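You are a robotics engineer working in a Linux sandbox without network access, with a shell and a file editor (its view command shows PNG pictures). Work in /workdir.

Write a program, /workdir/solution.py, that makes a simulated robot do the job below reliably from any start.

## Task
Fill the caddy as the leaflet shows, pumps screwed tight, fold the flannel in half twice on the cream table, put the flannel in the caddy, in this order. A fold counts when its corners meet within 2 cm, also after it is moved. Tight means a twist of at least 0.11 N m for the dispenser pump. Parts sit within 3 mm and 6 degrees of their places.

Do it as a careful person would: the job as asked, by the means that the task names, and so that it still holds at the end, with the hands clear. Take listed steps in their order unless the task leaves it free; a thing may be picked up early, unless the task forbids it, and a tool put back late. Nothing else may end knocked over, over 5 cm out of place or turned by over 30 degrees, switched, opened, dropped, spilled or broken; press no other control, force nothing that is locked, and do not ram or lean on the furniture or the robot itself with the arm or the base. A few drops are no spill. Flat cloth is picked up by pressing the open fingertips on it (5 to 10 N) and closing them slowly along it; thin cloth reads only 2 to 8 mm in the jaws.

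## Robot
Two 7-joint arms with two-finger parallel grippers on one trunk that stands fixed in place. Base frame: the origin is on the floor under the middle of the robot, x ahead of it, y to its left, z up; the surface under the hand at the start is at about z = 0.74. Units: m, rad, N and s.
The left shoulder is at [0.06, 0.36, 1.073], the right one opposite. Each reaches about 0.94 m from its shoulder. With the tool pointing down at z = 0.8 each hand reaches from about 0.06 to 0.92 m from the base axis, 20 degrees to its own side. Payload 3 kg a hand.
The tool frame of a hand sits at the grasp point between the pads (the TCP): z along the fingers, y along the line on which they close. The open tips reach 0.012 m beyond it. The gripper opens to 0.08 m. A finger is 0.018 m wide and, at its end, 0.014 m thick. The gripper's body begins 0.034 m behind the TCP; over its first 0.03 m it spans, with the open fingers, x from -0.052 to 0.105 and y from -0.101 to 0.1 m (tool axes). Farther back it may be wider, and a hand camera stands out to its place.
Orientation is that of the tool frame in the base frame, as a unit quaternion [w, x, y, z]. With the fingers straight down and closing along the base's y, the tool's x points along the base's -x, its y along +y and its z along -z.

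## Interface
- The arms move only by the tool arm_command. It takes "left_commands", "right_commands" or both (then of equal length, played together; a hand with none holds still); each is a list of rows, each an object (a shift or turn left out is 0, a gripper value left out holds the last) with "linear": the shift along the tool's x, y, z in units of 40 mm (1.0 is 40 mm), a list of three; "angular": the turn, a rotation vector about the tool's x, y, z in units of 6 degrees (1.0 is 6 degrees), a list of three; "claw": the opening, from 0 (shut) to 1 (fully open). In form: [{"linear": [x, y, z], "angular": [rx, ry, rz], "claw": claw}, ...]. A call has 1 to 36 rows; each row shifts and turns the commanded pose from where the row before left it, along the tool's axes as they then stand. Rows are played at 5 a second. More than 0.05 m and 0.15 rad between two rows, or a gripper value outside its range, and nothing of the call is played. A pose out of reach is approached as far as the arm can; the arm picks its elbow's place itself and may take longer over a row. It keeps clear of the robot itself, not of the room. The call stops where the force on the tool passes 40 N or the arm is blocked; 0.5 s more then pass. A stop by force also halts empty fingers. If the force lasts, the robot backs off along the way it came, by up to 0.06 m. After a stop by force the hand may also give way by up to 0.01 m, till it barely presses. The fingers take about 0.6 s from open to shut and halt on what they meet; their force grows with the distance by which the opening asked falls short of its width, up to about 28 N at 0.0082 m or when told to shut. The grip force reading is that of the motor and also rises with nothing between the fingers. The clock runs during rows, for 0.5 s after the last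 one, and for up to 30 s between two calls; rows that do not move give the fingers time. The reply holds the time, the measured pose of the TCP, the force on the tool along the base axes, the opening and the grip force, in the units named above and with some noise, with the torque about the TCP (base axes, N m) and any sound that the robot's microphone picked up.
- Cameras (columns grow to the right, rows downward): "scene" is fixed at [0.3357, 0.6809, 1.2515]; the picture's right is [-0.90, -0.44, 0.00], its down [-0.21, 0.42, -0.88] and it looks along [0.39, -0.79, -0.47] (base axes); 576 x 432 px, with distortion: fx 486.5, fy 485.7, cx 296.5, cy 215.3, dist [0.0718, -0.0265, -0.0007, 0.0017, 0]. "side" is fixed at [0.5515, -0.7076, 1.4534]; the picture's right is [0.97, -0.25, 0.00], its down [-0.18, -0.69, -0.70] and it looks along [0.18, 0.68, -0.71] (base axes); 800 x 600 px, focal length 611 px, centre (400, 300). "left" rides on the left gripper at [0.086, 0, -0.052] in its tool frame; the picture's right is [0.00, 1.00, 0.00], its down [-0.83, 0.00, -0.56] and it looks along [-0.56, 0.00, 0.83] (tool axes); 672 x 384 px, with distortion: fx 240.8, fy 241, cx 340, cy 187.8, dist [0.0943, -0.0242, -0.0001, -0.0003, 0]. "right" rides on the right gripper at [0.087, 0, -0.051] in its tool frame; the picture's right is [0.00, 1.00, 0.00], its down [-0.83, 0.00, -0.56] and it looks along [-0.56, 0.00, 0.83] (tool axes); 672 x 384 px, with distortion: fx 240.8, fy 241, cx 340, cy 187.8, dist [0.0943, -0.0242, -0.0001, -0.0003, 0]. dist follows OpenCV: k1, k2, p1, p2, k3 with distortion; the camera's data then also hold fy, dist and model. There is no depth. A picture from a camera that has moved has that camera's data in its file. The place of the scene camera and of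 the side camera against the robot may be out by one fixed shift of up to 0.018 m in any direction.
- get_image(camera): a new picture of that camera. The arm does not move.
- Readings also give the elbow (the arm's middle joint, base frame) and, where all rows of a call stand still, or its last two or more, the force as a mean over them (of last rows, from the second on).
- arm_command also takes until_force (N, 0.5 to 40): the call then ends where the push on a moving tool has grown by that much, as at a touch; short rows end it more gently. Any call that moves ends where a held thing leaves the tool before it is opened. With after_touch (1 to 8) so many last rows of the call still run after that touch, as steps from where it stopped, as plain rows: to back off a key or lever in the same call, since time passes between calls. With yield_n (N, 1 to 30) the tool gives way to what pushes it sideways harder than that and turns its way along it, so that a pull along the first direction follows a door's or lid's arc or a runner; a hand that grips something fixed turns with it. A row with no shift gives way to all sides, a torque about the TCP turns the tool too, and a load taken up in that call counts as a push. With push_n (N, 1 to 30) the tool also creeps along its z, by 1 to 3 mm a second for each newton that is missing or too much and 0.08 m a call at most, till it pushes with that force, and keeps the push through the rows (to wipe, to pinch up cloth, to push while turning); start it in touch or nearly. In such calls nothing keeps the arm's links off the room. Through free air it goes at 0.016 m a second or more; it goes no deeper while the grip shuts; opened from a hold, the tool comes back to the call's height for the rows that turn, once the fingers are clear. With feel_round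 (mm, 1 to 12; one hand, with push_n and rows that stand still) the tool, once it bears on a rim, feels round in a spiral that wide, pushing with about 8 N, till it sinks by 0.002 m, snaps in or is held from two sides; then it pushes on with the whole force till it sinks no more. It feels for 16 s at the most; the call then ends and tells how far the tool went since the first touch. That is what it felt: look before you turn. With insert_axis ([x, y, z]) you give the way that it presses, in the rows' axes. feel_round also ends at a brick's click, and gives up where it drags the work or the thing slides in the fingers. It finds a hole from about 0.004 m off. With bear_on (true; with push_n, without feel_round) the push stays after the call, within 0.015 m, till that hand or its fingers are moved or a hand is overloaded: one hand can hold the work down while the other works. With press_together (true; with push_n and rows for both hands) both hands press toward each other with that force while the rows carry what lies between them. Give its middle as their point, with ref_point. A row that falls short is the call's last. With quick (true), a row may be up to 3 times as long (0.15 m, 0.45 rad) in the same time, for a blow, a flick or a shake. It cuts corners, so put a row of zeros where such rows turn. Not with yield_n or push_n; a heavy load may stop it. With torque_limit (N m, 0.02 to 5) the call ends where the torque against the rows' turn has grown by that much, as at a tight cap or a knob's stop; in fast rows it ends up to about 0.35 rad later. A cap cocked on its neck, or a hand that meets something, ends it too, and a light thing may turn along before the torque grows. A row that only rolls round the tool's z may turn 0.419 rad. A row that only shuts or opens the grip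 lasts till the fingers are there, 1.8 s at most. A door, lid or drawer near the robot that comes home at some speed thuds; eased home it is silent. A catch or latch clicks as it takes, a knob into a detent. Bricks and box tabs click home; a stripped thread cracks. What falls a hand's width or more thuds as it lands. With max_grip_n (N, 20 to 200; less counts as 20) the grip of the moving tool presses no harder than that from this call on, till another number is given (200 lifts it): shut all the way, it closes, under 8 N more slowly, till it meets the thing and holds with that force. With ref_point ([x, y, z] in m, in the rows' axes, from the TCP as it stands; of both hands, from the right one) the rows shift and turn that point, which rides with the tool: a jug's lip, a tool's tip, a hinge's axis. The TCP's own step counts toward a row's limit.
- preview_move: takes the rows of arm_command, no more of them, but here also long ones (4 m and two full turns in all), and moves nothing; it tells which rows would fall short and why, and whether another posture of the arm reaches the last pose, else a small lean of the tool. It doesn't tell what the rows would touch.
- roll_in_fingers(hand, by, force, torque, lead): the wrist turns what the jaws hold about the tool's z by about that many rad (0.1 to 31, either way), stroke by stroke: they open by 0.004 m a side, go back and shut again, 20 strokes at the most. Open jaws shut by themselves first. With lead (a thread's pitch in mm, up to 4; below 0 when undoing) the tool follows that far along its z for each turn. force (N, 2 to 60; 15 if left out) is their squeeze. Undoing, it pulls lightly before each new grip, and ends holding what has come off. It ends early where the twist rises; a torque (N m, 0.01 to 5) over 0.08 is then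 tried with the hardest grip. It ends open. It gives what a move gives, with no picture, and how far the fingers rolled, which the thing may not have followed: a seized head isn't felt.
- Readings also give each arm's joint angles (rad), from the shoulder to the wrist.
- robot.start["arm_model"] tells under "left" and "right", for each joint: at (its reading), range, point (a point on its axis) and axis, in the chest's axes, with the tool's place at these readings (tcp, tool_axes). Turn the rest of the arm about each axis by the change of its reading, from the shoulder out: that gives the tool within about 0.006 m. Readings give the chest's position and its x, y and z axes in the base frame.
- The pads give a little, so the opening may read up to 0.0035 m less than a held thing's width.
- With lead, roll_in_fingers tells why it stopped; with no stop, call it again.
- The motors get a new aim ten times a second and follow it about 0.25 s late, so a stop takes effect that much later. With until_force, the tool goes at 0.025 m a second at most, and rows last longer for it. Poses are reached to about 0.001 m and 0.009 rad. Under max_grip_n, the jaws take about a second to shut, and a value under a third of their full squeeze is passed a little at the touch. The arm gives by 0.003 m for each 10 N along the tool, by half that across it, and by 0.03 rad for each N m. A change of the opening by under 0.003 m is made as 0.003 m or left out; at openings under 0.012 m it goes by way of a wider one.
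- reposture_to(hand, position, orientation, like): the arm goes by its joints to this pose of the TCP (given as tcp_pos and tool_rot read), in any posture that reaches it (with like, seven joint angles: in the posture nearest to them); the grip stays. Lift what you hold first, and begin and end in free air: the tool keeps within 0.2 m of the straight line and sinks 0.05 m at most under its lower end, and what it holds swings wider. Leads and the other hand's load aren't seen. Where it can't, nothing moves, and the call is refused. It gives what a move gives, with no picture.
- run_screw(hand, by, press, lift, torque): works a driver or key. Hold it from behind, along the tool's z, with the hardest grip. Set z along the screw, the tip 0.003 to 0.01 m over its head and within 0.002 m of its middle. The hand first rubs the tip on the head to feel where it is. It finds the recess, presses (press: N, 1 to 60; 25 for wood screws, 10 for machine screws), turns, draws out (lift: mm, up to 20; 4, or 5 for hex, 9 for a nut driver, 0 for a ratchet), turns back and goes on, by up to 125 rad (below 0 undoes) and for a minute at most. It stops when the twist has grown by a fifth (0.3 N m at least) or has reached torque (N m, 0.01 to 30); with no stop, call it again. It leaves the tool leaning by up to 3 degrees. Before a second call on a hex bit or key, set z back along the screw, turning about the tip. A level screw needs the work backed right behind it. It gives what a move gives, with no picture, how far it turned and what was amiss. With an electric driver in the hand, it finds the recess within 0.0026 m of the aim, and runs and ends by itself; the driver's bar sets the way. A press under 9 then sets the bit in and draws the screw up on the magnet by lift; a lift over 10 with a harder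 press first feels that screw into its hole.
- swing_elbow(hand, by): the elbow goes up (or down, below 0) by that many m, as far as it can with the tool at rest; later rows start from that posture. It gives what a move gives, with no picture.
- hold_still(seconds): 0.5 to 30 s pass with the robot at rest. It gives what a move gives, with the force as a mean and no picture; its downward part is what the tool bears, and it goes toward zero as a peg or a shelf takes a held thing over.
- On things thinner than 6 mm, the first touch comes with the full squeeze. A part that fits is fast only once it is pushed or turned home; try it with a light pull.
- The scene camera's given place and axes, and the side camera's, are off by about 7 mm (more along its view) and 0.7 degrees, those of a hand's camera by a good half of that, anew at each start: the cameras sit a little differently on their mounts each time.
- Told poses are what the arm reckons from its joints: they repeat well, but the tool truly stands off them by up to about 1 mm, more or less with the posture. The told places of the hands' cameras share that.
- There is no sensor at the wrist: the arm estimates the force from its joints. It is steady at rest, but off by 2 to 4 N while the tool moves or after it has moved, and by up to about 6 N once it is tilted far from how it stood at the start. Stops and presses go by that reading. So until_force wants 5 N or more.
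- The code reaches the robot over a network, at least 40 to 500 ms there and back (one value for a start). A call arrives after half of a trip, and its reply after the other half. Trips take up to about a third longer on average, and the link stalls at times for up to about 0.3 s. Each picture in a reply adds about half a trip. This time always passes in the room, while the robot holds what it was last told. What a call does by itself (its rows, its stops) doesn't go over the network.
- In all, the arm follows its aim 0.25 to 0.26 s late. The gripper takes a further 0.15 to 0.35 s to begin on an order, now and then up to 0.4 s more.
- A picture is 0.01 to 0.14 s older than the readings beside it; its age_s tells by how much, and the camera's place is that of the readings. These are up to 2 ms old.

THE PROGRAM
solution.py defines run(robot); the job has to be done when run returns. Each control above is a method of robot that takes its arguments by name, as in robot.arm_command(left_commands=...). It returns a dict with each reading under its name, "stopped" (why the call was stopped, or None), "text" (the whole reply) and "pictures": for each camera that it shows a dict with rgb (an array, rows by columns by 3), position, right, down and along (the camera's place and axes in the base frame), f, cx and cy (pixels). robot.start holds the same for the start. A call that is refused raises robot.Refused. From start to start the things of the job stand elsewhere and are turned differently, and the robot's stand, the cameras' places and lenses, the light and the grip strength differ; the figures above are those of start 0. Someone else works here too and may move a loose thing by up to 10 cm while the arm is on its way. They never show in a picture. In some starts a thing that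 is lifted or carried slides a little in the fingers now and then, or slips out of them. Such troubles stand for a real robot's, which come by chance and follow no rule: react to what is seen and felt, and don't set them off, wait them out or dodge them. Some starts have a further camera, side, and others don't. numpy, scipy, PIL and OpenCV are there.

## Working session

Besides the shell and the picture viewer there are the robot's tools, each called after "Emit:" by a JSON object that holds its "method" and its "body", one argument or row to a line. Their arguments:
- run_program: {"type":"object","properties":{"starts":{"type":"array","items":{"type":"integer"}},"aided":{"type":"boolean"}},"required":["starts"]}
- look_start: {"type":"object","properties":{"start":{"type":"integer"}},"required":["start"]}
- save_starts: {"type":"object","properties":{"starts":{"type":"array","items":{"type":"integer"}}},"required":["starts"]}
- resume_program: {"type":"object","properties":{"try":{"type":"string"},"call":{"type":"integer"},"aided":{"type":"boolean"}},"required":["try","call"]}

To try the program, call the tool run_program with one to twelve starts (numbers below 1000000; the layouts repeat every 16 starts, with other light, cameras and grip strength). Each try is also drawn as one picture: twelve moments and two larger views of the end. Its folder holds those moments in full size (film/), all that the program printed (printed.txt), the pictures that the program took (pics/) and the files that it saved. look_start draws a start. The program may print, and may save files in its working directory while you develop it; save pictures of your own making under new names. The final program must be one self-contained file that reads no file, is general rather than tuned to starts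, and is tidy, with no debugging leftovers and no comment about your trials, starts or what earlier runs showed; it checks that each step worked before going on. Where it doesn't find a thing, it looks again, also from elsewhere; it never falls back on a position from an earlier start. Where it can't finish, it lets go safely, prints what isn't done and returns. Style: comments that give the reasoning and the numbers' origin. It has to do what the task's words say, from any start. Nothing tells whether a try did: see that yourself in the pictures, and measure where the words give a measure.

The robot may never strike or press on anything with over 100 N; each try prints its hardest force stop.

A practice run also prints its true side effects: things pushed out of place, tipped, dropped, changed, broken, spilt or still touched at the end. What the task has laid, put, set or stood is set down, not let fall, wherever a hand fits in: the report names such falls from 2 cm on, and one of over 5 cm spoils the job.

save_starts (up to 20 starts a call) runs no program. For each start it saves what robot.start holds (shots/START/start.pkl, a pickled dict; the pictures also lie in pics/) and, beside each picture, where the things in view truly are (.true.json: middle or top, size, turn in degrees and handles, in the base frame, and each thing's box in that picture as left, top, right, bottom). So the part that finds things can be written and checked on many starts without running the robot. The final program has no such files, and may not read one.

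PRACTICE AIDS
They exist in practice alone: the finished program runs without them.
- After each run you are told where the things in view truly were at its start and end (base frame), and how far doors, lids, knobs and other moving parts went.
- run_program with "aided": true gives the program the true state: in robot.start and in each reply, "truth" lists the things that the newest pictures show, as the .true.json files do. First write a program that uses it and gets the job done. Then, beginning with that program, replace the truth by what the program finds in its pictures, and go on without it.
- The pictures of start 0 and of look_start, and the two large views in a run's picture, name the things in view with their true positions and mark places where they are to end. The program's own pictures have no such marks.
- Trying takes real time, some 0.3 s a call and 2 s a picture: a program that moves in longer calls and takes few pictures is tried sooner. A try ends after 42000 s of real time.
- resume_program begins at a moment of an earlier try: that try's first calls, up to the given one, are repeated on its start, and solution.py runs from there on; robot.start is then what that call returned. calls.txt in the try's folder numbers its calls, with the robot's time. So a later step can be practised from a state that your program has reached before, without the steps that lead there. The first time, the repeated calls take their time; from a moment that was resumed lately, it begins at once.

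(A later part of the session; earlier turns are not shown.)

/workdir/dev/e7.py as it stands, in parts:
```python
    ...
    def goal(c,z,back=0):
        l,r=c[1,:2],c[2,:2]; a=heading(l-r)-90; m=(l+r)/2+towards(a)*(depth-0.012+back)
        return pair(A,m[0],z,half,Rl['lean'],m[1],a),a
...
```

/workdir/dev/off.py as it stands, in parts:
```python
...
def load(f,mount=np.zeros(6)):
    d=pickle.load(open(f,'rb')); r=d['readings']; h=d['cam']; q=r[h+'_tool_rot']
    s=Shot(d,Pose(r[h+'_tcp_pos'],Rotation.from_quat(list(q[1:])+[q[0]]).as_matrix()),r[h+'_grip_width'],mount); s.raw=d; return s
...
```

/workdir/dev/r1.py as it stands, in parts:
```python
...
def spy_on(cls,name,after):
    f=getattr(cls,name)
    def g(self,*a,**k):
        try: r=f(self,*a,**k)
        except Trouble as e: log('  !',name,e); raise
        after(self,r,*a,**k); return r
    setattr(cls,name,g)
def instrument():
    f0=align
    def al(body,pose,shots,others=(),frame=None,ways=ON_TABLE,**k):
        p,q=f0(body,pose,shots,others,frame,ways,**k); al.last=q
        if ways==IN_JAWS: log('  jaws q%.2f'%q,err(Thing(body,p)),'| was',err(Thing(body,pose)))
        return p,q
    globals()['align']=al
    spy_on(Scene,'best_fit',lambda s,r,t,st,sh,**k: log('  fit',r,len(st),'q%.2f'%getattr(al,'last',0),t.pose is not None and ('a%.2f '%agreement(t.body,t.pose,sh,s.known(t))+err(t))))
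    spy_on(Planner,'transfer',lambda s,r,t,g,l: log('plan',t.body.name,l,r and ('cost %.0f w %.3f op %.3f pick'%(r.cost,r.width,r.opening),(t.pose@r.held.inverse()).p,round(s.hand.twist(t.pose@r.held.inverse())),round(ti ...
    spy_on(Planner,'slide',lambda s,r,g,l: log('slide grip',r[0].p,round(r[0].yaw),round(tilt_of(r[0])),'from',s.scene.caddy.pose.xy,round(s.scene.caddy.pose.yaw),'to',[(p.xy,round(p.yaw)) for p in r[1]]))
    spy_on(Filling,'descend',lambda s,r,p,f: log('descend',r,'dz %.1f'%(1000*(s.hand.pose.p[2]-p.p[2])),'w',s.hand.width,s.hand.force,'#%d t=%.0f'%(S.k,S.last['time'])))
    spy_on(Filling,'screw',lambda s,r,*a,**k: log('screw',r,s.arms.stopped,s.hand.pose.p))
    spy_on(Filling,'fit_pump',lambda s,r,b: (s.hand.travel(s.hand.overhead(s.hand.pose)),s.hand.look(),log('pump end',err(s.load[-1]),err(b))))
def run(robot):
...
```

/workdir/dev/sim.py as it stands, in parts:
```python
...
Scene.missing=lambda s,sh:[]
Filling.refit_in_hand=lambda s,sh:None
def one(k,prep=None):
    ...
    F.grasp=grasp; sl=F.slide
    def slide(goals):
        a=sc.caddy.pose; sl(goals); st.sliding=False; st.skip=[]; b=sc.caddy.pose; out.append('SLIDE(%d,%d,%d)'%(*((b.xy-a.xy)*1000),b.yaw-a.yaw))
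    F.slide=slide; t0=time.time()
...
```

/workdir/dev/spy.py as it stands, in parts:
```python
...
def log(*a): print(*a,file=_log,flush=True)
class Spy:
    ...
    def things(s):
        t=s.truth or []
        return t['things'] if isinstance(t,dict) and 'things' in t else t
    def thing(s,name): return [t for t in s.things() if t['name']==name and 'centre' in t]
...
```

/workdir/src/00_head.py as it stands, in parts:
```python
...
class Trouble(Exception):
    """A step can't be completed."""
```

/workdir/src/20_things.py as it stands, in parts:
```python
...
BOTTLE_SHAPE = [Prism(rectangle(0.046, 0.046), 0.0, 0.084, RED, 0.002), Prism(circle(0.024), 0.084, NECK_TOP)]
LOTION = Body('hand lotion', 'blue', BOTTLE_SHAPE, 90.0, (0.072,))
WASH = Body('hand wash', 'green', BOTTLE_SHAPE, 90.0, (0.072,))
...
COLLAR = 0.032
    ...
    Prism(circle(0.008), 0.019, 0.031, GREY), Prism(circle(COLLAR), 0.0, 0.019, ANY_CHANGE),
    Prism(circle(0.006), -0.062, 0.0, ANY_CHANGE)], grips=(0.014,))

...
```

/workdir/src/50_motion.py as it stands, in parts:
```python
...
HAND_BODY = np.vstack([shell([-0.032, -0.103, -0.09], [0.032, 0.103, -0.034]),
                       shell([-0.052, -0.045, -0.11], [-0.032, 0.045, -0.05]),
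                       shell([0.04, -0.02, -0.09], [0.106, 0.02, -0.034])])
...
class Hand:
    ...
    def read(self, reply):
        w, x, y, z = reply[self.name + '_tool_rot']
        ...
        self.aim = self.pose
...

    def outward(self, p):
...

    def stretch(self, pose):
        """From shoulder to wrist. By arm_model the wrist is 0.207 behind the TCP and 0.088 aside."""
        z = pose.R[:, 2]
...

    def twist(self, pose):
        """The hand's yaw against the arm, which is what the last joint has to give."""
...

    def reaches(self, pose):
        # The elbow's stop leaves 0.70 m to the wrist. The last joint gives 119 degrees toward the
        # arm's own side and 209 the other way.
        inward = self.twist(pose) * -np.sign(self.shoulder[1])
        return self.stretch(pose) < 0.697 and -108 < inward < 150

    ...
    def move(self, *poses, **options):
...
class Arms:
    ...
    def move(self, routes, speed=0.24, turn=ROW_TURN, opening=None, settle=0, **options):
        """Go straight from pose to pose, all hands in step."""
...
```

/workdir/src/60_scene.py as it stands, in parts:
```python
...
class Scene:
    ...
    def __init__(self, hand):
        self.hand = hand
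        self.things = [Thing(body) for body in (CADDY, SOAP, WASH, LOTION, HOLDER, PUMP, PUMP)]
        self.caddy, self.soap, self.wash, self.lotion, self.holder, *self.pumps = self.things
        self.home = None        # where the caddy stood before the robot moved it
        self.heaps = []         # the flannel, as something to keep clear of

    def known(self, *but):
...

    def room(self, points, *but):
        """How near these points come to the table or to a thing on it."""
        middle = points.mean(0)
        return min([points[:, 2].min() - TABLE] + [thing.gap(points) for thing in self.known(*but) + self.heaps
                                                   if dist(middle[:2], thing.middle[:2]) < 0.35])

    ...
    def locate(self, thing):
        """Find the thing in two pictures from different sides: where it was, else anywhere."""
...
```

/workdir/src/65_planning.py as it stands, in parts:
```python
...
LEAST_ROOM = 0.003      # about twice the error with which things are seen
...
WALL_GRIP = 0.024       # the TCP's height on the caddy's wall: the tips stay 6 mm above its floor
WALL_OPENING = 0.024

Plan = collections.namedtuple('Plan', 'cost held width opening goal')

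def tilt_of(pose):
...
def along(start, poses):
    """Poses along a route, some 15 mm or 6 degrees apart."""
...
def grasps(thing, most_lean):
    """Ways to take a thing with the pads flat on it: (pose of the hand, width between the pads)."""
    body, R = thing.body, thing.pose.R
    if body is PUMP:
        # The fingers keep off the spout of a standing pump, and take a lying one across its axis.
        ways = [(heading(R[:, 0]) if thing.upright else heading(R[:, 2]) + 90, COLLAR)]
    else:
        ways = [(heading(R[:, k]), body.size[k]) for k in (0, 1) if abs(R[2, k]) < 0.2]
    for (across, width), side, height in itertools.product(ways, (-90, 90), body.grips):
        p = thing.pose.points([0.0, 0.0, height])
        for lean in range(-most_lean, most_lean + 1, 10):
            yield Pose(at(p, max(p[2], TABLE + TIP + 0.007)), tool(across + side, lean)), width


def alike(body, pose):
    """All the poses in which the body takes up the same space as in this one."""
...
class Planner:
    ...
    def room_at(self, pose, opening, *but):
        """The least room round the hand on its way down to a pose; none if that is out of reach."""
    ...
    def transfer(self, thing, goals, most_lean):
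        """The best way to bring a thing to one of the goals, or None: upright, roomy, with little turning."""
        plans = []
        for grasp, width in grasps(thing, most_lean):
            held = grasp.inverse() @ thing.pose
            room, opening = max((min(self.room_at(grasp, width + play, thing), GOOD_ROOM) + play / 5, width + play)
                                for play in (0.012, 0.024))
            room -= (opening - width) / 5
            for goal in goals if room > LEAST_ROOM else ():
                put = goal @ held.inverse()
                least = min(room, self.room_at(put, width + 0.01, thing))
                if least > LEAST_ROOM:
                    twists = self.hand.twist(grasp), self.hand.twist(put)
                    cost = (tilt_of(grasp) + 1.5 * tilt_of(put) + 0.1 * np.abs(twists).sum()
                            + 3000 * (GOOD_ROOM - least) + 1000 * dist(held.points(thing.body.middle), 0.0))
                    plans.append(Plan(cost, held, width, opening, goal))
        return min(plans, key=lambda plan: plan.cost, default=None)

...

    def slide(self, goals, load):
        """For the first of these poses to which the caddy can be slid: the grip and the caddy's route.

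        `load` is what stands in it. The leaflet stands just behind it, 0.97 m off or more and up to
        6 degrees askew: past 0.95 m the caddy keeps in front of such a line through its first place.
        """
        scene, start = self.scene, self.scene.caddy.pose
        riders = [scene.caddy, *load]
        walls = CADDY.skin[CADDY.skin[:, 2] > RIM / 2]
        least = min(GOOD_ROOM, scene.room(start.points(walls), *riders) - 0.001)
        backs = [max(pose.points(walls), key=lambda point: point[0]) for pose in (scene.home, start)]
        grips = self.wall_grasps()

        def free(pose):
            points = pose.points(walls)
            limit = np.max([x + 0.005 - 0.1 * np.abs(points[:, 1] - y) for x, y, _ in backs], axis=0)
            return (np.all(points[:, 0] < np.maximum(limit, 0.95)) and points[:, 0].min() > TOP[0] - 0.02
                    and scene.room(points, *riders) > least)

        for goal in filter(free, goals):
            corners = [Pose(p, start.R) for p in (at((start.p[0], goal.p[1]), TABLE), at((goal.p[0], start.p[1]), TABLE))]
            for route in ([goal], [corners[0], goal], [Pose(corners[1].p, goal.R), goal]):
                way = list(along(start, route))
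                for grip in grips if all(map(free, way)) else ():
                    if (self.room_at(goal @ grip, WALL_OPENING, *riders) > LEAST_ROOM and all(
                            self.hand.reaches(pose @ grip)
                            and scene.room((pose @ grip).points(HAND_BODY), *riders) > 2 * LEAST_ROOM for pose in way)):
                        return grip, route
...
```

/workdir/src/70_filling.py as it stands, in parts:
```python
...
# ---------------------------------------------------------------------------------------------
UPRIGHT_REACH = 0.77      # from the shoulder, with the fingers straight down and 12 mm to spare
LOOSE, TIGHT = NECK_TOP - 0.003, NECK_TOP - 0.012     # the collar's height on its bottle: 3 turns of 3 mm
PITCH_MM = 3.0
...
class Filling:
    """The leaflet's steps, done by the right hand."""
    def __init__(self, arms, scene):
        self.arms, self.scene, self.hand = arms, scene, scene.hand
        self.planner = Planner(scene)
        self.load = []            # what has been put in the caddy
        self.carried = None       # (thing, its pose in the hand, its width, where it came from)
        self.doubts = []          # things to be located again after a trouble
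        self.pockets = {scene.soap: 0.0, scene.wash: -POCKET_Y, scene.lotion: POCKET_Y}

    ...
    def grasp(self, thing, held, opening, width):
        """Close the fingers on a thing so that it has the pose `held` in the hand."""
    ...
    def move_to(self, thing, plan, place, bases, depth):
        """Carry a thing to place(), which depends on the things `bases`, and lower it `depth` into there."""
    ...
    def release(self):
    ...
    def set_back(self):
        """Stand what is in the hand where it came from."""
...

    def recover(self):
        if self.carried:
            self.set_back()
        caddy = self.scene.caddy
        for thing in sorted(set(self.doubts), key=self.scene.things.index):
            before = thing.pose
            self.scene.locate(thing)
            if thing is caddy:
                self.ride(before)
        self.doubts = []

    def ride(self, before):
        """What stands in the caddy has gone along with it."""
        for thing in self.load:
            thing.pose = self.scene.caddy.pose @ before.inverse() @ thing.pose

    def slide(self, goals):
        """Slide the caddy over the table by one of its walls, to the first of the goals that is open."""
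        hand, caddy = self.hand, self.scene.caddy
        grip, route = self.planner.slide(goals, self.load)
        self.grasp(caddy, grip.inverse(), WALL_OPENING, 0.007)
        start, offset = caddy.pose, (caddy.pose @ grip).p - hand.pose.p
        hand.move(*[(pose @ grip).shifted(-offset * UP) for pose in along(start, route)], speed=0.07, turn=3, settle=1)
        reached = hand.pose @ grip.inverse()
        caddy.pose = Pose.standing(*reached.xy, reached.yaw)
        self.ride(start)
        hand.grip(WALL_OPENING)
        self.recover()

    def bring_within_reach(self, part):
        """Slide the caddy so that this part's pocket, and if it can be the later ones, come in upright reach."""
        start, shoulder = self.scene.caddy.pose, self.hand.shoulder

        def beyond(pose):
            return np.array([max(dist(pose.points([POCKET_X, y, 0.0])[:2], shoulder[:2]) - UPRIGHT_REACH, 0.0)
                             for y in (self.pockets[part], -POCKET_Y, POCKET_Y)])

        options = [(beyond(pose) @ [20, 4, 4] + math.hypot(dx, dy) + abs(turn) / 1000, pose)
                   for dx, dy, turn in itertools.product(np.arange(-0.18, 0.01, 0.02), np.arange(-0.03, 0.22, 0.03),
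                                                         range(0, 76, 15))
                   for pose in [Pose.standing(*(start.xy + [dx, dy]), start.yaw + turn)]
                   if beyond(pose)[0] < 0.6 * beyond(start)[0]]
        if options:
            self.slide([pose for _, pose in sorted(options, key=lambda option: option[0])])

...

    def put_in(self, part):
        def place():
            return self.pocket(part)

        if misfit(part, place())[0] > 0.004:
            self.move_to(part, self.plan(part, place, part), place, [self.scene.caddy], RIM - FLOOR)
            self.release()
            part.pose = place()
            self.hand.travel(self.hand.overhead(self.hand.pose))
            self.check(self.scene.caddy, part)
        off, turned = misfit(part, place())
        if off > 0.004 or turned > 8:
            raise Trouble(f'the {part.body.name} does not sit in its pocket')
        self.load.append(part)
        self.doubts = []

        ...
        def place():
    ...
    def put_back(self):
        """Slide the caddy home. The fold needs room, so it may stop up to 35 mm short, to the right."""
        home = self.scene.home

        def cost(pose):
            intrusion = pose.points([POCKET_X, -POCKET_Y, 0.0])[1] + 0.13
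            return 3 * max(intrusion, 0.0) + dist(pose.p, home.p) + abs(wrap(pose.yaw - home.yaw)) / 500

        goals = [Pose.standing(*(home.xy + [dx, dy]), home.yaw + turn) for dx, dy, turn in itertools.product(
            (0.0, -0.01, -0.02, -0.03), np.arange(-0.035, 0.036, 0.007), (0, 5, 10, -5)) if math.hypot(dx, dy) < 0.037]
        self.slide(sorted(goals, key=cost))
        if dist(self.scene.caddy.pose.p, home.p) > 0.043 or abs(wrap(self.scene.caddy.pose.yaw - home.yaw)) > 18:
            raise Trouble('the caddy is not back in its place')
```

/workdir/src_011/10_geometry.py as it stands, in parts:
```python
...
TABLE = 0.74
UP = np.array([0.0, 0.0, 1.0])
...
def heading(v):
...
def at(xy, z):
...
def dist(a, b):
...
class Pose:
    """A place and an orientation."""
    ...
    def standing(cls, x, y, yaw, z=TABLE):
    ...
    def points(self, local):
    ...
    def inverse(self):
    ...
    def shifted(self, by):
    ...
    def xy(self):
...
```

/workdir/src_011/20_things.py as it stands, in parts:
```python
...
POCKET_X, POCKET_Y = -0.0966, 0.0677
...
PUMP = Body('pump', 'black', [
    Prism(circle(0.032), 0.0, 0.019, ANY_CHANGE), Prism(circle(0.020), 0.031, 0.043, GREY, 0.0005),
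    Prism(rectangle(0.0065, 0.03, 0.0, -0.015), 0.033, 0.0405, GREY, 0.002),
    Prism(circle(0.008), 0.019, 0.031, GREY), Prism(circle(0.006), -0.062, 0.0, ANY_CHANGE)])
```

View /workdir/start0/pics/000_side.png

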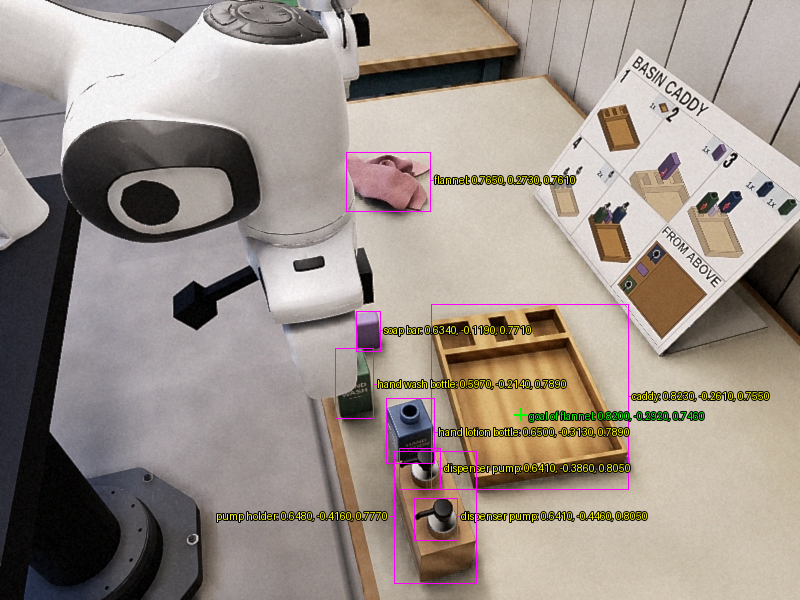

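```bash
cd /workdir && python3 - <<'E'
import re
def sub(f,a,b):
    s=open(f).read(); assert a in s,(f,a); open(f,'w').write(s.replace(a,b))
sub('src/20_things.py',"grips=(0.014,))","grips=(0.0155,))")
sub('src/65_planning.py',"""        ways = [(heading(R[:, 0]) if thing.upright else heading(R[:, 2]) + 90, COLLAR)]
""","""        ways = ([(heading(R[:, 0]) + turn, COLLAR) for turn in (0, -30, 30)] if thing.upright
                else [(heading(R[:, 2]) + 90, COLLAR)])
""")
sub('src/65_planning.py',"for play in (0.012, 0.024))","for play in (0.01, 0.016, 0.024))")
sub('src/50_motion.py',"-108 < inward < 150","-113 < inward < 150")
sub('src/70_filling.py',"options = [(beyond(pose) @ [20, 4, 4] + math.hypot(dx, dy) + abs(turn) / 1000, pose)","options = [(beyond(pose) @ [20, 4, 4] + 0.3 * beyond(pose).any() + math.hypot(dx, dy) + abs(turn) / 1000, pose)")
E
time ./py dev/sim.py 'range(16)'
```

```text
Traceback (most recent call last):
  File "/workdir/dev/sim.py", line 65, in <module>
    for k in eval(sys.argv[1]): one(k)
                                ~~~^^^
  File "/workdir/dev/sim.py", line 60, in one
    for b in (sc.lotion,sc.wash): F.fit_pump(b)
                                  ~~~~~~~~~~^^^
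  File "/workdir/src/70_filling.py", line 233, in fit_pump
    rolled = self.screw(ROLL, torque=TWIST)
                        ^^^^
NameError: name 'ROLL' is not defined

real	0m5.542s
user	0m5.645s
sys	0m0.076s
```

```bash
cd /workdir && sed -i 's/^ROLL=19/import off; off.ROLL=19/' dev/sim.py && time ./py dev/sim.py 'range(16)'
```

```text
0 SLIDE(-40,0,15) soap 9/64 wash 0/75 tion 9/-90 SLIDE(-20,0,15) pump 0/2 pump 0/8 SLIDE(60,0,-30) off 0,0,0 low 2.1 [] t156 cpu6
1 soap 0/-101 wash 0/-5 tion 10/-73 SLIDE(-19,0,14) pump 0/-6 pump 0/0 SLIDE(19,0,-15) off 0,0,0 low 2.1 [] t137 cpu4
2 SLIDE(-60,89,60) soap 0/81 wash 0/-106 tion 0/2 pump 0/-13 pump 0/-7 SLIDE(60,-110,-59) off 0,-20,0 low 3.5 [] t151 cpu4
3 soap 19/74 wash 0/48 SLIDE(-100,60,45) tion 0/-19 pump 0/-23 pump 0/-18 SLIDE(100,-80,-44) off 0,-20,0 low 3.5 [] t152 cpu4
4 SLIDE(-60,0,15) soap 19/-9 wash 0/-96 tion 9/-18 SLIDE(0,0,15) pump 0/-11 pump 0/-5 SLIDE(50,0,-30) off -10,0,0 low 2.1 [] t155 cpu6
5 soap 9/-110 wash 0/-108 SLIDE(-60,30,29) tion 0/-80 pump 0/-27 pump 0/-22 SLIDE(60,-44,-29) off 0,-14,0 low 3.5 [] t145 cpu5
6 soap 19/-87 wash 0/-83 SLIDE(-80,60,45) tion 0/0 pump 0/2 pump 0/7 SLIDE(79,-67,-45) off 0,-7,0 low 3.5 [] t145 cpu7
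7 soap 19/-88 wash 0/-13 SLIDE(-40,0,45) tion 0/-96 pump 0/-3 pump 0/2 SLIDE(40,-20,-45) off 0,-20,0 low 3.5 [] t143 cpu4
8 soap 19/-111 wash 0/57 SLIDE(-59,150,75) tion 0/68 pump 0/-21 pump 0/-16 SLIDE(59,-149,-74) off 0,0,0 low 3.5 [] t154 cpu4
9 soap 0/52 wash 0/-94 SLIDE(-40,0,15) FAIL the hand lotion cannot be taken where it is low 5.0 [] t58 cpu3
10 soap 9/-53 wash 0/-98 SLIDE(-40,-30,29) tion 0/-74 pump 0/-8 pump 0/-2 SLIDE(40,-5,-20) off 0,-35,9 low 3.5 [] t149 cpu4
11 SLIDE(-60,0,15) soap 0/37 wash 0/6 SLIDE(-20,89,45) tion 0/31 pump 0/6 pump 0/-17 SLIDE(80,-89,-59) off 0,0,0 low 3.5 [] t158 cpu5
12 SLIDE(-60,-30,29) soap 0/61 wash 0/-89 tion 9/11 SLIDE(0,0,29) pump 0/-4 pump 0/1 SLIDE(60,-4,-59) off 0,-34,0 low 2.1 [] t163 cpu5
13 soap 0/77 wash 0/-105 SLIDE(-40,-29,15) FAIL the hand lotion cannot be taken where it is low 5.0 [] t61 cpu3
14 SLIDE(-40,-30,45) soap 0/15 wash 9/-3 tion 30/-36 pump 0/0 pump 0/5 SLIDE(40,30,-45) off 0,0,0 low 3.0 [] t137 cpu7
15 SLIDE(-20,-29,15) soap 29/-43 wash 0/-4 SLIDE(-60,120,29) tion 0/-103 pump 0/-11 pump 0/-6 SLIDE(80,-90,-44) off 0,0,0 low 3.5 [] t168 cpu7
real	1m26.629s
user	1m25.875s
sys	0m0.162s
```

```bash
cd /workdir && cat > /tmp/d.py <<'E'
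import sim
from sim import *
f=Filling.plan
def plan(s,thing,place,part):
    try: return f(s,thing,place,part)
    except Trouble:
        P=s.planner
        print([(t.body.name,t.pose.xy.round(3),round(t.pose.yaw)) for t in s.scene.things])
        for g,w in grasps(thing,40):
            r=P.room_at(g,w+0.01,thing)
            if r>0:
                held=g.inverse()@thing.pose
                print('pick',round(s.hand.twist(g)),round(tilt_of(g)),round(r*1000,1),[(round(s.hand.twist(p)),round(s.hand.stretch(p),3),round(1000*P.room_at(p,w+0.01,thing),1)) for goal in alike(thing.body,place()) for p in [goal@held.inverse()]])
        raise
Filling.plan=plan
one(9); one(13)
E
./py /tmp/d.py
```

```text
[('caddy', array([ 0.8 , -0.33]), -60), ('soap', array([ 0.75, -0.24]), -60), ('hand wash', array([ 0.69, -0.28]), -60), ('hand lotion', array([ 0.61, -0.28]), -64), ('pump holder', array([ 0.63, -0.39]), -90), ('pump', array([ 0.63, -0.36]), -90), ('pump', array([ 0.63, -0.42]), -90)]
pick 18 20 1.2 [(18, 0.621, np.float64(-2.0)), (108, 0.704, 0.0), (-162, 0.75, 0.0), (-72, 0.661, np.float64(12.7))]
pick -72 40 2.3 [(-72, 0.654, np.float64(9.4)), (18, 0.588, np.float64(-18.3)), (108, 0.736, 0.0), (-162, 0.824, 0.0)]
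pick 108 40 2.3 [(108, 0.654, np.float64(9.4)), (-162, 0.588, 0.0), (-72, 0.736, 0.0), (18, 0.824, 0.0)]
9 soap 0/52 wash 0/-94 SLIDE(-40,0,15) FAIL the hand lotion cannot be taken where it is low 5.0 [] t58 cpu4
[('caddy', array([ 0.79, -0.32]), -67), ('soap', array([ 0.75, -0.23]), -67), ('hand wash', array([ 0.69, -0.26]), -67), ('hand lotion', array([ 0.63, -0.3 ]), -67), ('pump holder', array([ 0.65, -0.42]), -72), ('pump', array([ 0.64, -0.39]), -72), ('pump', array([ 0.66, -0.45]), -72)]
pick 17 10 0.1 [(12, 0.65, np.float64(3.1)), (102, 0.69, np.float64(12.7)), (-168, 0.718, 0.0), (-78, 0.676, np.float64(12.7))]
13 soap 0/77 wash 0/-105 SLIDE(-40,-29,15) FAIL the hand lotion cannot be taken where it is low 5.0 [] t61 cpu3
```

```bash
cd /workdir && sed -i 's/90.0, (0.072,))/90.0, (0.072, 0.078))/' src/20_things.py && (./py dev/sim.py '[9,13,14]+list(range(16,36))' > /tmp/a.txt & ./py dev/sim.py 'range(36,60)' > /tmp/b.txt; wait; cat /tmp/a.txt /tmp/b.txt | cut -c1-200)
```

```text
9 soap 0/52 wash 0/-94 SLIDE(-40,0,15) tion 19/-71 pump 0/0 pump 0/6 SLIDE(40,0,-15) off 0,0,0 low 3.4 [] t135 cpu6
13 soap 0/77 wash 0/-15 SLIDE(-40,-29,15) FAIL the hand lotion cannot be taken where it is low 5.0 [] t56 cpu5
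14 SLIDE(-40,-30,45) soap 0/15 wash 9/-3 tion 19/-36 pump 0/0 pump 0/5 SLIDE(40,30,-45) off 0,0,0 low 3.0 [] t136 cpu6
16 FAIL the caddy cannot be slid to where it is needed low 1000.0 [] t0 cpu1
17 SLIDE(-60,-29,29) soap 0/-5 wash 0/-22 tion 9/-28 SLIDE(0,0,29) pump 0/-16 pump 0/-11 SLIDE(60,-4,-59) off 0,-34,0 low 3.5 [] t162 cpu7
18 soap 0/-103 wash 0/-38 SLIDE(-39,0,14) tion 0/19 pump 0/-14 pump 0/-9 SLIDE(39,0,-14) off 0,0,0 low 3.5 [] t144 cpu5
19 soap 0/85 wash 0/-37 SLIDE(-60,89,29) tion 0/81 pump 0/10 pump 0/14 SLIDE(60,-90,-30) off 0,0,0 low 3.5 [] t147 cpu6
20 SLIDE(-20,-30,30) soap 0/59 wash 0/-34 SLIDE(-20,-29,15) tion 0/0 pump 0/-9 pump 0/-3 SLIDE(40,52,-45) off 0,-7,0 low 3.0 [] t150 cpu6
21 soap 0/42 wash 0/-33 tion 9/24 SLIDE(0,0,14) pump 0/8 pump 0/-15 SLIDE(0,0,-14) off 0,0,0 low 3.0 [] t138 cpu5
22 SLIDE(-40,89,44) soap 9/-14 wash 0/-15 SLIDE(0,0,45) tion 0/-33 pump 0/-19 pump 0/-13 SLIDE(40,-124,-89) off 0,-34,0 low 3.5 [] t176 cpu7
23 soap 0/-93 wash 0/0 SLIDE(-40,0,30) tion 0/-3 pump 0/-9 pump 0/-3 SLIDE(40,0,-30) off 0,0,0 low 3.5 [] t137 cpu5
24 soap 19/-91 wash 0/0 SLIDE(-80,0,30) tion 0/-85 pump 0/-5 pump 0/0 SLIDE(80,-34,-19) off 0,-34,10 low 3.5 [] t142 cpu5
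25 SLIDE(-40,180,45) FAIL the soap cannot be taken where it is low 11.6 [] t21 cpu5
26 soap 0/42 wash 0/-3 SLIDE(-20,-29,15) tion 0/-88 pump 0/-12 pump 0/-6 SLIDE(20,29,-15) off 0,0,0 low 3.5 [] t134 cpu6
27 soap 0/45 wash 0/-43 tion 9/-26 SLIDE(-20,0,15) pump 0/6 pump 0/-18 SLIDE(20,0,-15) off 0,0,0 low 3.0 [] t131 cpu5
28 SLIDE(-59,180,45) FAIL the soap cannot be taken where it is low 11.6 [] t22 cpu3
29 soap 0/31 wash 0/9 SLIDE(-40,89,30) tion 0/-77 pump 0/-2 pump 0/3 SLIDE(40,-89,-30) off 0,0,0 low 3.0 [] t138 cpu6
30 soap 19/-105 wash 0/-11 SLIDE(-60,60,45) tion 0/7 pump 0/-20 pump 0/-15 SLIDE(60,-74,-45) off 0,-14,0 low 3.5 [] t144 cpu6
31 SLIDE(-40,60,29) soap 0/53 wash 0/-98 SLIDE(-40,29,30) tion 9/64 pump 0/-7 pump 0/0 SLIDE(80,-89,-59) off 0,0,0 low 3.0 [] t161 cpu9
32 SLIDE(-60,30,29) soap 9/-3 wash 0/-17 tion 0/-101 pump 0/8 pump 0/-16 SLIDE(60,-30,-29) off 0,0,0 low 3.5 [] t144 cpu5
33 SLIDE(-20,60,45) soap 19/39 wash 0/-13 tion 0/76 pump 0/-14 pump 0/-8 SLIDE(20,-60,-45) off 0,0,0 low 3.5 [] t139 cpu5
34 FAIL the soap cannot be taken where it is low 1000.0 [] t0 cpu1
35 soap 9/35 wash 0/-3 FAIL the caddy cannot be slid to where it is needed low 10.6 [] t37 cpu4
36 soap 0/51 wash 0/-98 SLIDE(-40,0,14) tion 0/21 pump 0/-8 pump 0/-3 SLIDE(40,0,-15) off 0,0,0 low 3.5 [] t144 cpu6
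37 SLIDE(-60,29,29) soap 19/-11 wash 0/-36 tion 10/-85 SLIDE(-20,0,14) pump 0/-5 pump 0/0 SLIDE(80,-29,-44) off 0,0,0 low 2.6 [] t161 cpu8
38 SLIDE(-20,-30,30) soap 0/72 wash 0/52 SLIDE(-40,0,29) tion 0/66 pump 0/-22 pump 0/-16 SLIDE(60,-4,-49) off 0,-34,10 low 3.5 [] t159 cpu6
39 soap 0/65 wash 0/-9 SLIDE(-40,29,29) tion 0/26 pump 0/-4 pump 0/0 SLIDE(40,-29,-29) off 0,0,0 low 3.0 [] t139 cpu5
40 FAIL the caddy cannot be slid to where it is needed low 1000.0 [] t0 cpu1
41 FAIL the soap cannot be taken where it is low 1000.0 [] t0 cpu4
42 soap 0/-37 wash 0/-17 SLIDE(-40,0,29) tion 0/-58 pump 0/-12 pump 0/-7 SLIDE(40,-28,-30) off 0,-28,0 low 3.0 [] t146 cpu6
43 soap 39/-24 wash 0/-24 SLIDE(-39,30,14) tion 0/14 pump 0/14 pump 0/-11 SLIDE(39,-30,-15) off 0,0,0 low 3.5 [] t142 cpu7
44 SLIDE(-120,180,45) soap 20/-7 wash 0/4 tion 0/-69 pump 0/-16 pump 0/-10 SLIDE(120,-194,-45) off 0,-14,0 low 3.5 [] t155 cpu6
45 SLIDE(-60,180,75) FAIL the soap cannot be taken where it is low 12.0 [] t21 cpu4
46 SLIDE(0,-30,15) soap 19/101 wash 0/7 SLIDE(-60,30,45) tion 10/58 pump 0/-5 pump 0/0 SLIDE(60,0,-50) off 0,0,10 low 3.5 [] t154 cpu8
47 soap 19/-84 wash 0/-23 SLIDE(-80,149,60) tion 0/-20 pump 0/-15 pump 0/-9 SLIDE(80,-149,-60) off 0,0,0 low 3.5 [] t143 cpu5
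48 SLIDE(-60,119,14) FAIL the soap cannot be taken where it is low 11.6 [] t18 cpu5
49 soap 0/7 wash 0/43 SLIDE(-39,0,29) tion 0/55 pump 0/-26 pump 0/-20 SLIDE(39,0,-29) off 0,0,0 low 3.0 [] t146 cpu6
50 FAIL the caddy cannot be slid to where it is needed low 1000.0 [] t0 cpu1
51 soap 9/5 wash 0/-40 FAIL the caddy cannot be slid to where it is needed low 5.3 [] t38 cpu5
52 soap 10/52 wash 0/-23 SLIDE(-59,30,29) tion 0/65 pump 0/-5 pump 0/0 SLIDE(59,-50,-24) off 0,-20,5 low 3.5 [] t139 cpu5
53 FAIL the caddy cannot be slid to where it is needed low 1000.0 [] t0 cpu1
54 SLIDE(-20,-30,15) soap 0/18 wash 0/-8 SLIDE(-40,0,15) tion 0/-99 pump 0/8 pump 0/14 SLIDE(60,29,-30) off 0,0,0 low 3.0 [] t152 cpu8
55 SLIDE(-40,30,15) soap 10/53 wash 0/7 SLIDE(-40,0,30) tion 0/-74 pump 0/9 pump 0/-14 SLIDE(70,-64,-40) off -10,-35,4 low 3.5 [] t159 cpu7
56 soap 19/39 wash 0/-41 SLIDE(-60,-30,45) tion 0/62 pump 0/-7 pump 0/-2 SLIDE(60,-5,-35) off 0,-35,9 low 3.5 [] t140 cpu5
57 FAIL the caddy cannot be slid to where it is needed low 1000.0 [] t0 cpu1
58 soap 0/50 wash 0/2 FAIL the caddy cannot be slid to where it is needed low 3.0 [] t37 cpu5
59 soap 0/49 wash 0/-37 SLIDE(-60,89,14) tion 0/80 pump 0/-11 pump 0/-5 SLIDE(60,-89,-14) off 0,0,0 low 3.0 [] t134 cpu6
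```

```bash
cd /workdir && python3 - <<'E'
def sub(f,a,b):
    s=open(f).read(); assert a in s,(f,a); open(f,'w').write(s.replace(a,b))
f='src/60_scene.py'
sub(f,"""        self.heaps = []         # the flannel, as something to keep clear of
""","""        self.load = []          # what has been put in the caddy
        self.heaps = []         # the flannel, as something to keep clear of
""")
sub(f,"""    def room(self, points, *but):""","""    def shift_caddy(self, before, after):
        \"\"\"What stands in the caddy goes along with it.\"\"\"
        self.caddy.pose = after
        for thing in self.load:
            thing.pose = after @ before.inverse() @ thing.pose

    def room(self, points, *but):""")
f='src/65_planning.py'
sub(f,"""    def slide(self, goals, load):
        \"\"\"For the first of these poses to which the caddy can be slid: the grip and the caddy's route.

        `load` is what stands in it. The leaflet stands just behind it, 0.97 m off or more and up to
        6 degrees askew: past 0.95 m the caddy keeps in front of such a line through its first place.
        \"\"\"
        scene, start = self.scene, self.scene.caddy.pose
        riders = [scene.caddy, *load]""","""    def slides(self, goals):
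        \"\"\"For those of the goals to which the caddy can be slid: the grip and the caddy's route.

        The leaflet stands just behind it, 0.97 m off or more and up to 6 degrees askew: past 0.95 m
        the caddy keeps in front of such a line through its first place.
        \"\"\"
        scene, start = self.scene, self.scene.caddy.pose
        riders = [scene.caddy, *scene.load]""")
s=open(f).read(); i=s.index("        for goal in filter(free, goals):")
s=s[:i]+'''        def ways_to(goal):
            for route in ([goal], [Pose(at((start.p[0], goal.p[1]), TABLE), start.R), goal],
                          [Pose(at((goal.p[0], start.p[1]), TABLE), goal.R), goal]):
                way = list(along(start, route))
                for grip in grips if all(map(free, way)) else ():
                    if (self.room_at(goal @ grip, WALL_OPENING, *riders) > LEAST_ROOM and all(
                            self.hand.reaches(pose @ grip)
                            and scene.room((pose @ grip).points(HAND_BODY), *riders) > 2 * LEAST_ROOM for pose in way)):
                        yield grip, route

        for goal in filter(free, goals):
            yield from itertools.islice(ways_to(goal), 1)

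    def parking(self, thing):
        """Poses at the free spot that is farthest from everything else, facing the arm."""
        spots = [at(xy, TABLE + 0.02) for xy in itertools.product((0.62, 0.66, 0.7), np.arange(-0.6, 0.15, 0.03))
                 if dist(xy, self.hand.shoulder[:2]) < UPRIGHT_REACH - 0.03]
        others = self.scene.known(thing) + self.scene.heaps
        spot = max(spots, key=lambda p: min(other.gap(p[None]) for other in others))
        return [pose for turn in (0, 45, 90, 135)
                for pose in alike(thing.body, Pose.standing(*spot[:2], self.hand.outward(spot) + turn))]


'''
open(f,'w').write(s)
sub(f,"WALL_OPENING = 0.024\n","WALL_OPENING = 0.024\nUPRIGHT_REACH = 0.77    # from the shoulder, with the fingers straight down and 12 mm to spare\n")
f='src/70_filling.py'
sub(f,"UPRIGHT_REACH = 0.77      # from the shoulder, with the fingers straight down and 12 mm to spare\n","")
sub(f,"        self.load = []            # what has been put in the caddy\n","")
s=open(f).read().replace('self.load','self.scene.load'); 
i=s.index("    def recover(self):"); j=s.index("    def put_in(self, part):")
s=s[:i]+'''    def recover(self):
        if self.carried:
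            self.set_back()
        scene = self.scene
        for thing in sorted(set(self.doubts), key=scene.things.index):
            before = thing.pose
            scene.locate(thing)
            if thing is scene.caddy:
                scene.shift_caddy(before, thing.pose)
        self.doubts = []

    def slide(self, grip, route):
        """Slide the caddy over the table by one of its walls."""
        hand, caddy = self.hand, self.scene.caddy
        self.grasp(caddy, grip.inverse(), WALL_OPENING, 0.007)
        start, offset = caddy.pose, (caddy.pose @ grip).p - hand.pose.p
        hand.move(*[(pose @ grip).shifted(-offset * UP) for pose in along(start, route)], speed=0.07, turn=3, settle=1)
        reached = hand.pose @ grip.inverse()
        self.scene.shift_caddy(start, Pose.standing(*reached.xy, reached.yaw))
        hand.grip(WALL_OPENING)
        self.recover()

    def bring_within_reach(self, part, works):
        """Slide the caddy to where works() holds and this part's pocket is in upright reach; if it
        can be, the pockets that take pumps too. Tells whether there was such a place."""
        scene, start = self.scene, self.scene.caddy.pose

        def beyond(pose):
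            return np.array([max(dist(pose.points([POCKET_X, y, 0.0])[:2], self.hand.shoulder[:2]) - UPRIGHT_REACH, 0.0)
                             for y in (self.pockets[part], -POCKET_Y, POCKET_Y)])

        options = [(beyond(pose) @ [20, 4, 4] + 0.3 * beyond(pose).any() + math.hypot(dx, dy) + abs(turn) / 1000, pose)
                   for dx, dy, turn in itertools.product(np.arange(-0.18, 0.01, 0.02), np.arange(-0.03, 0.22, 0.03),
                                                         range(0, 76, 15))
                   for pose in [Pose.standing(*(start.xy + [dx, dy]), start.yaw + turn)]
                   if beyond(pose)[0] < 0.6 * beyond(start)[0]]
        goals = [pose for _, pose in sorted(options, key=lambda option: option[0])]
        for grip, route in itertools.islice(self.planner.slides(goals), 12):
            scene.shift_caddy(start, route[-1])
            good = works()
            scene.shift_caddy(route[-1], start)
            if good:
                self.slide(grip, route)
                return True
        return False

    def set_aside(self, thing):
        """Stand a loose part on a free spot, where it can be taken from any side."""
        plan = self.planner.transfer(thing, self.planner.parking(thing), 60)
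        if plan:
            self.move_to(thing, plan, lambda: plan.goal, [], 0.0)
            self.release()
            self.recover()
        return plan is not None

    def plan(self, thing, place, part):
        """A way to bring a thing to place(), which is over the pocket of `part`. If there is none, the
        caddy is brought nearer; failing that, the thing itself or its neighbours are set aside."""
        def best(lean=0 if thing.body is PUMP else 20):
            return self.planner.transfer(thing, alike(thing.body, place()), lean)

        loose = sorted((other for other in self.pockets if other not in self.scene.load),
                       key=lambda other: dist(other.middle, thing.middle))
        while True:
            plan = best() or (self.bring_within_reach(part, best) and best()) or (thing.body is not PUMP and best(40))
            if plan:
                return plan
            moved = next(filter(self.set_aside, loose), None)
            if moved is None:
                raise Trouble(f'the {thing.body.name} cannot be taken where it is')
            loose.remove(moved)

'''+s[j:]
s=s.replace("""        self.slide(sorted(goals, key=cost))
""","""        for grip, route in itertools.islice(self.planner.slides(sorted(goals, key=cost)), 1):
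            self.slide(grip, route)
""")
open(f,'w').write(s)
f='dev/sim.py'
sub(f,"""    def slide(goals):
        a=sc.caddy.pose; sl(goals);""","""    sa=F.set_aside
    def aside(t):
        r=sa(t); out.append('ASIDE' if r else 'noaside'); return r
    F.set_aside=aside
    def slide(*goals):
        a=sc.caddy.pose; sl(*goals);""")
sub(f,"Filling.refit_in_hand=","Scene.locate=lambda s,t:None\nFilling.refit_in_hand=")
f='dev/r1.py'
sub(f,"""spy_on(Planner,'slide',lambda s,r,g,l: log('slide grip',r[0].p,round(r[0].yaw),round(tilt_of(r[0])),'from',s.scene.caddy.pose.xy,round(s.scene.caddy.pose.yaw),'to',[(p.xy,round(p.yaw)) for p in r[1]]))""","""spy_on(Filling,'slide',lambda s,_,*r: log('slid grip',r[0].p,round(r[0].yaw),round(tilt_of(r[0])),'now',s.scene.caddy.pose.xy,round(s.scene.caddy.pose.yaw),'route',[(p.xy,round(p.yaw)) for p in r[1]]))""")
sub(f,"s.load[-1]","s.scene.load[-1]")
E
(./py dev/sim.py '[13,16,25,28,34,35,40,0,1,2,3,4,5,6]' > /tmp/a.txt 2>&1 & ./py dev/sim.py '[41,45,48,50,51,53,57,58,7,8,9,10,11,12,14,15]' > /tmp/b.txt 2>&1; wait; cat /tmp/a.txt /tmp/b.txt | cut -c1-200)
```

```text
13 soap 0/77 wash 0/-15 SLIDE(-60,59,30) tion 0/-72 pump 0/-8 pump 0/-3 SLIDE(60,-59,-30) off 0,0,0 low 3.5 [] t126 cpu7
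16 soap 39/67 wash 9/-8 SLIDE(-120,30,30) tion 0/68 pump 0/-4 pump 0/0 SLIDE(120,-65,-30) off 0,-34,0 low 3.5 [] t130 cpu8
25 soap 0/-47 ASIDE SLIDE(-40,180,45) soap 9/-90 wash 0/-13 SLIDE(-19,-30,29) tion 0/-29 pump 0/-47 pump 0/-41 SLIDE(60,-149,-74) off 0,0,0 low 3.5 [] t170 cpu22
28 soap 0/142 ASIDE SLIDE(-40,-30,30) soap 0/0 wash 0/-31 tion 9/6 SLIDE(-20,0,15) pump 0/-6 pump 0/-1 SLIDE(60,-5,-39) off 0,-34,5 low 3.5 [] t162 cpu15
34 soap 19/63 ASIDE soap 0/-90 wash 0/-2 tion 9/-29 SLIDE(-20,0,15) pump 0/-6 pump 0/-1 SLIDE(20,0,-15) off 0,0,0 low 3.5 [] t150 cpu8
35 soap 9/35 wash 0/-3 tion 0/-35 ASIDE SLIDE(-99,29,14) tion 0/0 pump 0/-5 pump 0/0 SLIDE(100,-29,-14) off 0,0,0 low 3.5 [] t140 cpu13
40 soap 0/143 ASIDE SLIDE(-20,120,45) soap 9/90 wash 0/9 SLIDE(-60,-30,14) tion 0/6 pump 0/-8 pump 0/-4 SLIDE(80,-90,-59) off 0,0,0 low 3.0 [] t164 cpu17
0 SLIDE(-40,0,15) soap 9/64 wash 0/-14 tion 9/-90 SLIDE(-20,0,15) pump 0/2 pump 0/8 SLIDE(60,0,-30) off 0,0,0 low 3.5 [] t134 cpu9
1 soap 0/-101 wash 0/-5 tion 10/-73 SLIDE(-19,0,14) pump 0/-6 pump 0/0 SLIDE(19,0,-15) off 0,0,0 low 3.5 [] t125 cpu5
2 SLIDE(-60,89,60) soap 0/81 wash 0/-106 tion 0/2 pump 0/-13 pump 0/-7 SLIDE(60,-110,-59) off 0,-20,0 low 3.5 [] t137 cpu6
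3 soap 19/74 wash 0/48 SLIDE(-100,60,45) tion 0/-19 pump 0/-23 pump 0/-18 SLIDE(100,-80,-44) off 0,-20,0 low 3.5 [] t137 cpu7
4 SLIDE(-60,0,15) soap 19/-9 wash 0/-6 tion 9/-18 SLIDE(0,0,15) pump 0/-11 pump 0/-5 SLIDE(50,0,-30) off -10,0,0 low 3.5 [] t132 cpu8
5 soap 9/-110 wash 0/-18 SLIDE(-60,30,29) tion 0/-80 pump 0/-27 pump 0/-22 SLIDE(60,-44,-29) off 0,-14,0 low 3.5 [] t127 cpu7
6 soap 19/-87 wash 0/6 SLIDE(-80,60,45) tion 0/0 pump 0/2 pump 0/7 SLIDE(79,-67,-45) off 0,-7,0 low 3.5 [] t130 cpu9
41 soap 19/-99 ASIDE soap 0/0 wash 0/5 tion 9/-17 SLIDE(-20,0,15) pump 0/5 pump 0/-18 SLIDE(20,0,-15) off 0,0,0 low 3.5 [] t138 cpu11
45 soap 19/65 ASIDE SLIDE(-60,29,15) soap 0/0 wash 0/-40 SLIDE(-60,89,30) tion 0/5 pump 0/11 pump 0/16 SLIDE(120,-119,-45) off 0,0,0 low 3.5 [] t157 cpu28
48 soap 20/43 ASIDE soap 9/-89 wash 0/-33 tion 0/2 ASIDE SLIDE(-40,0,30) tion 0/0 pump 0/-1 pump 0/4 SLIDE(40,0,-30) off 0,0,0 low 3.5 [] t158 cpu34
50 soap 9/53 ASIDE soap 9/0 wash 0/-12 SLIDE(-60,0,30) tion 0/21 pump 0/1 pump 0/5 SLIDE(60,0,-30) off 0,0,0 low 3.2 [] t140 cpu11
51 soap 9/5 wash 0/-40 tion 0/15 ASIDE SLIDE(-40,0,14) tion 0/0 pump 0/-6 pump 0/-1 SLIDE(40,0,-15) off 0,0,0 low 3.5 [] t138 cpu16
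53 soap 0/67 ASIDE wash 0/-15 ASIDE soap 19/0 wash 0/0 SLIDE(-59,-29,29) tion 0/-107 pump 0/-1 pump 0/4 SLIDE(60,29,-29) off 0,0,0 low 3.5 [] t159 cpu20
57 soap 29/83 wash 9/-19 SLIDE(-100,210,75) tion 0/61 pump 0/-4 pump 0/0 SLIDE(100,-210,-75) off 0,0,0 low 3.5 [] t142 cpu9
58 soap 0/50 wash 0/2 tion 0/-12 ASIDE SLIDE(-19,-30,29) tion 0/0 pump 0/-8 pump 0/-2 SLIDE(19,30,-29) off 0,0,0 low 3.0 [] t138 cpu13
7 soap 19/-88 wash 0/-13 SLIDE(-40,0,45) tion 0/-96 pump 0/-3 pump 0/2 SLIDE(40,-20,-45) off 0,-20,0 low 3.5 [] t129 cpu6
8 soap 19/-111 wash 0/57 SLIDE(-59,150,75) tion 0/68 pump 0/-21 pump 0/-16 SLIDE(59,-149,-74) off 0,0,0 low 3.5 [] t138 cpu6
9 soap 0/52 wash 0/-94 SLIDE(-40,0,15) tion 19/-71 pump 0/0 pump 0/6 SLIDE(40,0,-15) off 0,0,0 low 3.4 [] t122 cpu6
10 soap 9/-53 wash 0/-8 SLIDE(-40,-30,29) tion 0/-74 pump 0/-8 pump 0/-2 SLIDE(40,-5,-20) off 0,-35,9 low 3.5 [] t131 cpu6
11 SLIDE(-60,0,15) soap 0/37 wash 0/6 SLIDE(-20,89,45) tion 0/31 pump 0/6 pump 0/-17 SLIDE(80,-89,-59) off 0,0,0 low 3.5 [] t140 cpu10
12 SLIDE(-60,-30,29) soap 0/61 wash 0/-89 tion 9/11 SLIDE(0,0,29) pump 0/-4 pump 0/1 SLIDE(60,-4,-59) off 0,-34,0 low 3.5 [] t145 cpu7
14 SLIDE(-40,-30,45) soap 0/15 wash 9/-3 tion 19/-36 pump 0/0 pump 0/5 SLIDE(40,30,-45) off 0,0,0 low 3.0 [] t125 cpu8
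15 soap 29/-43 ASIDE soap 10/-90 wash 0/-4 SLIDE(-80,119,45) tion 0/-103 pump 0/-11 pump 0/-6 SLIDE(80,-119,-45) off 0,0,0 low 3.5 [] t151 cpu11
```

```bash
cd /workdir && cat src/[0-9]*.py dev/spy.py dev/r1.py > solution.py && python3 -m py_compile solution.py && python3 -m pyflakes solution.py 2>&1 | head
```

```text
python3.13: No module named pyflakes
```

Emit:
{"method": "run_program", "body": {
  "starts": [3,12],
  "aided": true
}}

```text
start 3: the program ran to its end; ended at 44 s after 28 calls; force stops 0; side effects: none; picture: runs/012_start3/film.png
truly, at the start (base frame, m): caddy middle [0.831, -0.213, 0.755], turned -93.0 degrees; hand wash bottle middle [0.656, -0.208, 0.789], turned -117.0 degrees; hand lotion bottle middle [0.664, -0.309, 0.789], turned -105.0 degrees; soap bar middle [0.654, -0.003, 0.771], turned 16.0 degrees; dispenser pump middle [0.674, -0.45, 0.805], turned -122.0 degrees; dispenser pump middle [0.642, -0.501, 0.805], turned -122.0 degrees; flannel middle [0.765, 0.273, 0.761], its own corners [[0.864, 0.296, 0.744], [0.808, 0.173, 0.743], [0.818, 0.22, 0.769], [0.692, 0.39, 0.743]], 31% lying open; cream table top [0.915, -0.02, 0.74], turned -90.0 degrees; caddy top [0.829, -0.244, 0.746], turned -93.0 degrees; pump holder middle [0.664, -0.479, 0.777], turned -122.0 degrees
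truly, at the end (base frame, m): caddy middle [0.831, -0.213, 0.755], turned -93.0 degrees; hand wash bottle middle [0.656, -0.208, 0.789], turned -117.0 degrees; hand lotion bottle middle [0.664, -0.309, 0.789], turned -105.0 degrees; soap bar middle [0.654, -0.003, 0.771], turned 16.0 degrees; dispenser pump middle [0.674, -0.45, 0.805], turned -122.0 degrees; dispenser pump middle [0.642, -0.501, 0.805], turned -122.0 degrees; flannel middle [0.765, 0.273, 0.761], its own corners [[0.864, 0.296, 0.744], [0.808, 0.173, 0.743], [0.818, 0.22, 0.769], [0.692, 0.39, 0.743]], 31% lying open; cream table top [0.915, -0.02, 0.74], turned -90.0 degrees; caddy top [0.829, -0.244, 0.746], turned -93.0 degrees; pump holder middle [0.664, -0.479, 0.777], turned -122.0 degrees
EXC log() got an unexpected keyword argument 'sep'
152 43.7

start 12: the program ran to its end; ended at 46 s after 28 calls; force stops 0; side effects: none; picture: runs/012_start12/film.png
truly, at the start (base frame, m): caddy middle [0.841, -0.214, 0.755], turned -118.0 degrees; hand wash bottle middle [0.636, -0.197, 0.789], turned -74.0 degrees; hand lotion bottle middle [0.634, -0.278, 0.789], turned -70.0 degrees; soap bar middle [0.641, -0.035, 0.771], turned 1.0 degrees; dispenser pump middle [0.688, -0.47, 0.805], turned -65.0 degrees; dispenser pump middle [0.714, -0.524, 0.805], turned -65.0 degrees; flannel middle [0.765, 0.273, 0.761], its own corners [[0.864, 0.296, 0.744], [0.808, 0.173, 0.743], [0.818, 0.22, 0.769], [0.692, 0.39, 0.743]], 31% lying open; cream table top [0.915, -0.02, 0.74], turned -90.0 degrees; caddy top [0.827, -0.242, 0.746], turned -118.0 degrees
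truly, at the end (base frame, m): caddy middle [0.841, -0.214, 0.755], turned -118.0 degrees; hand wash bottle middle [0.636, -0.197, 0.789], turned -74.0 degrees; hand lotion bottle middle [0.634, -0.278, 0.789], turned -70.0 degrees; soap bar middle [0.641, -0.035, 0.771], turned 1.0 degrees; dispenser pump middle [0.688, -0.47, 0.805], turned -65.0 degrees; dispenser pump middle [0.714, -0.524, 0.805], turned -65.0 degrees; flannel middle [0.765, 0.273, 0.761], its own corners [[0.864, 0.296, 0.744], [0.808, 0.173, 0.743], [0.818, 0.22, 0.769], [0.692, 0.39, 0.743]], 31% lying open; cream table top [0.915, -0.02, 0.74], turned -90.0 degrees; caddy top [0.827, -0.242, 0.746], turned -118.0 degrees; pump holder middle [0.707, -0.494, 0.777], turned -65.0 degrees
EXC log() got an unexpected keyword argument 'sep'
157 45.8
```

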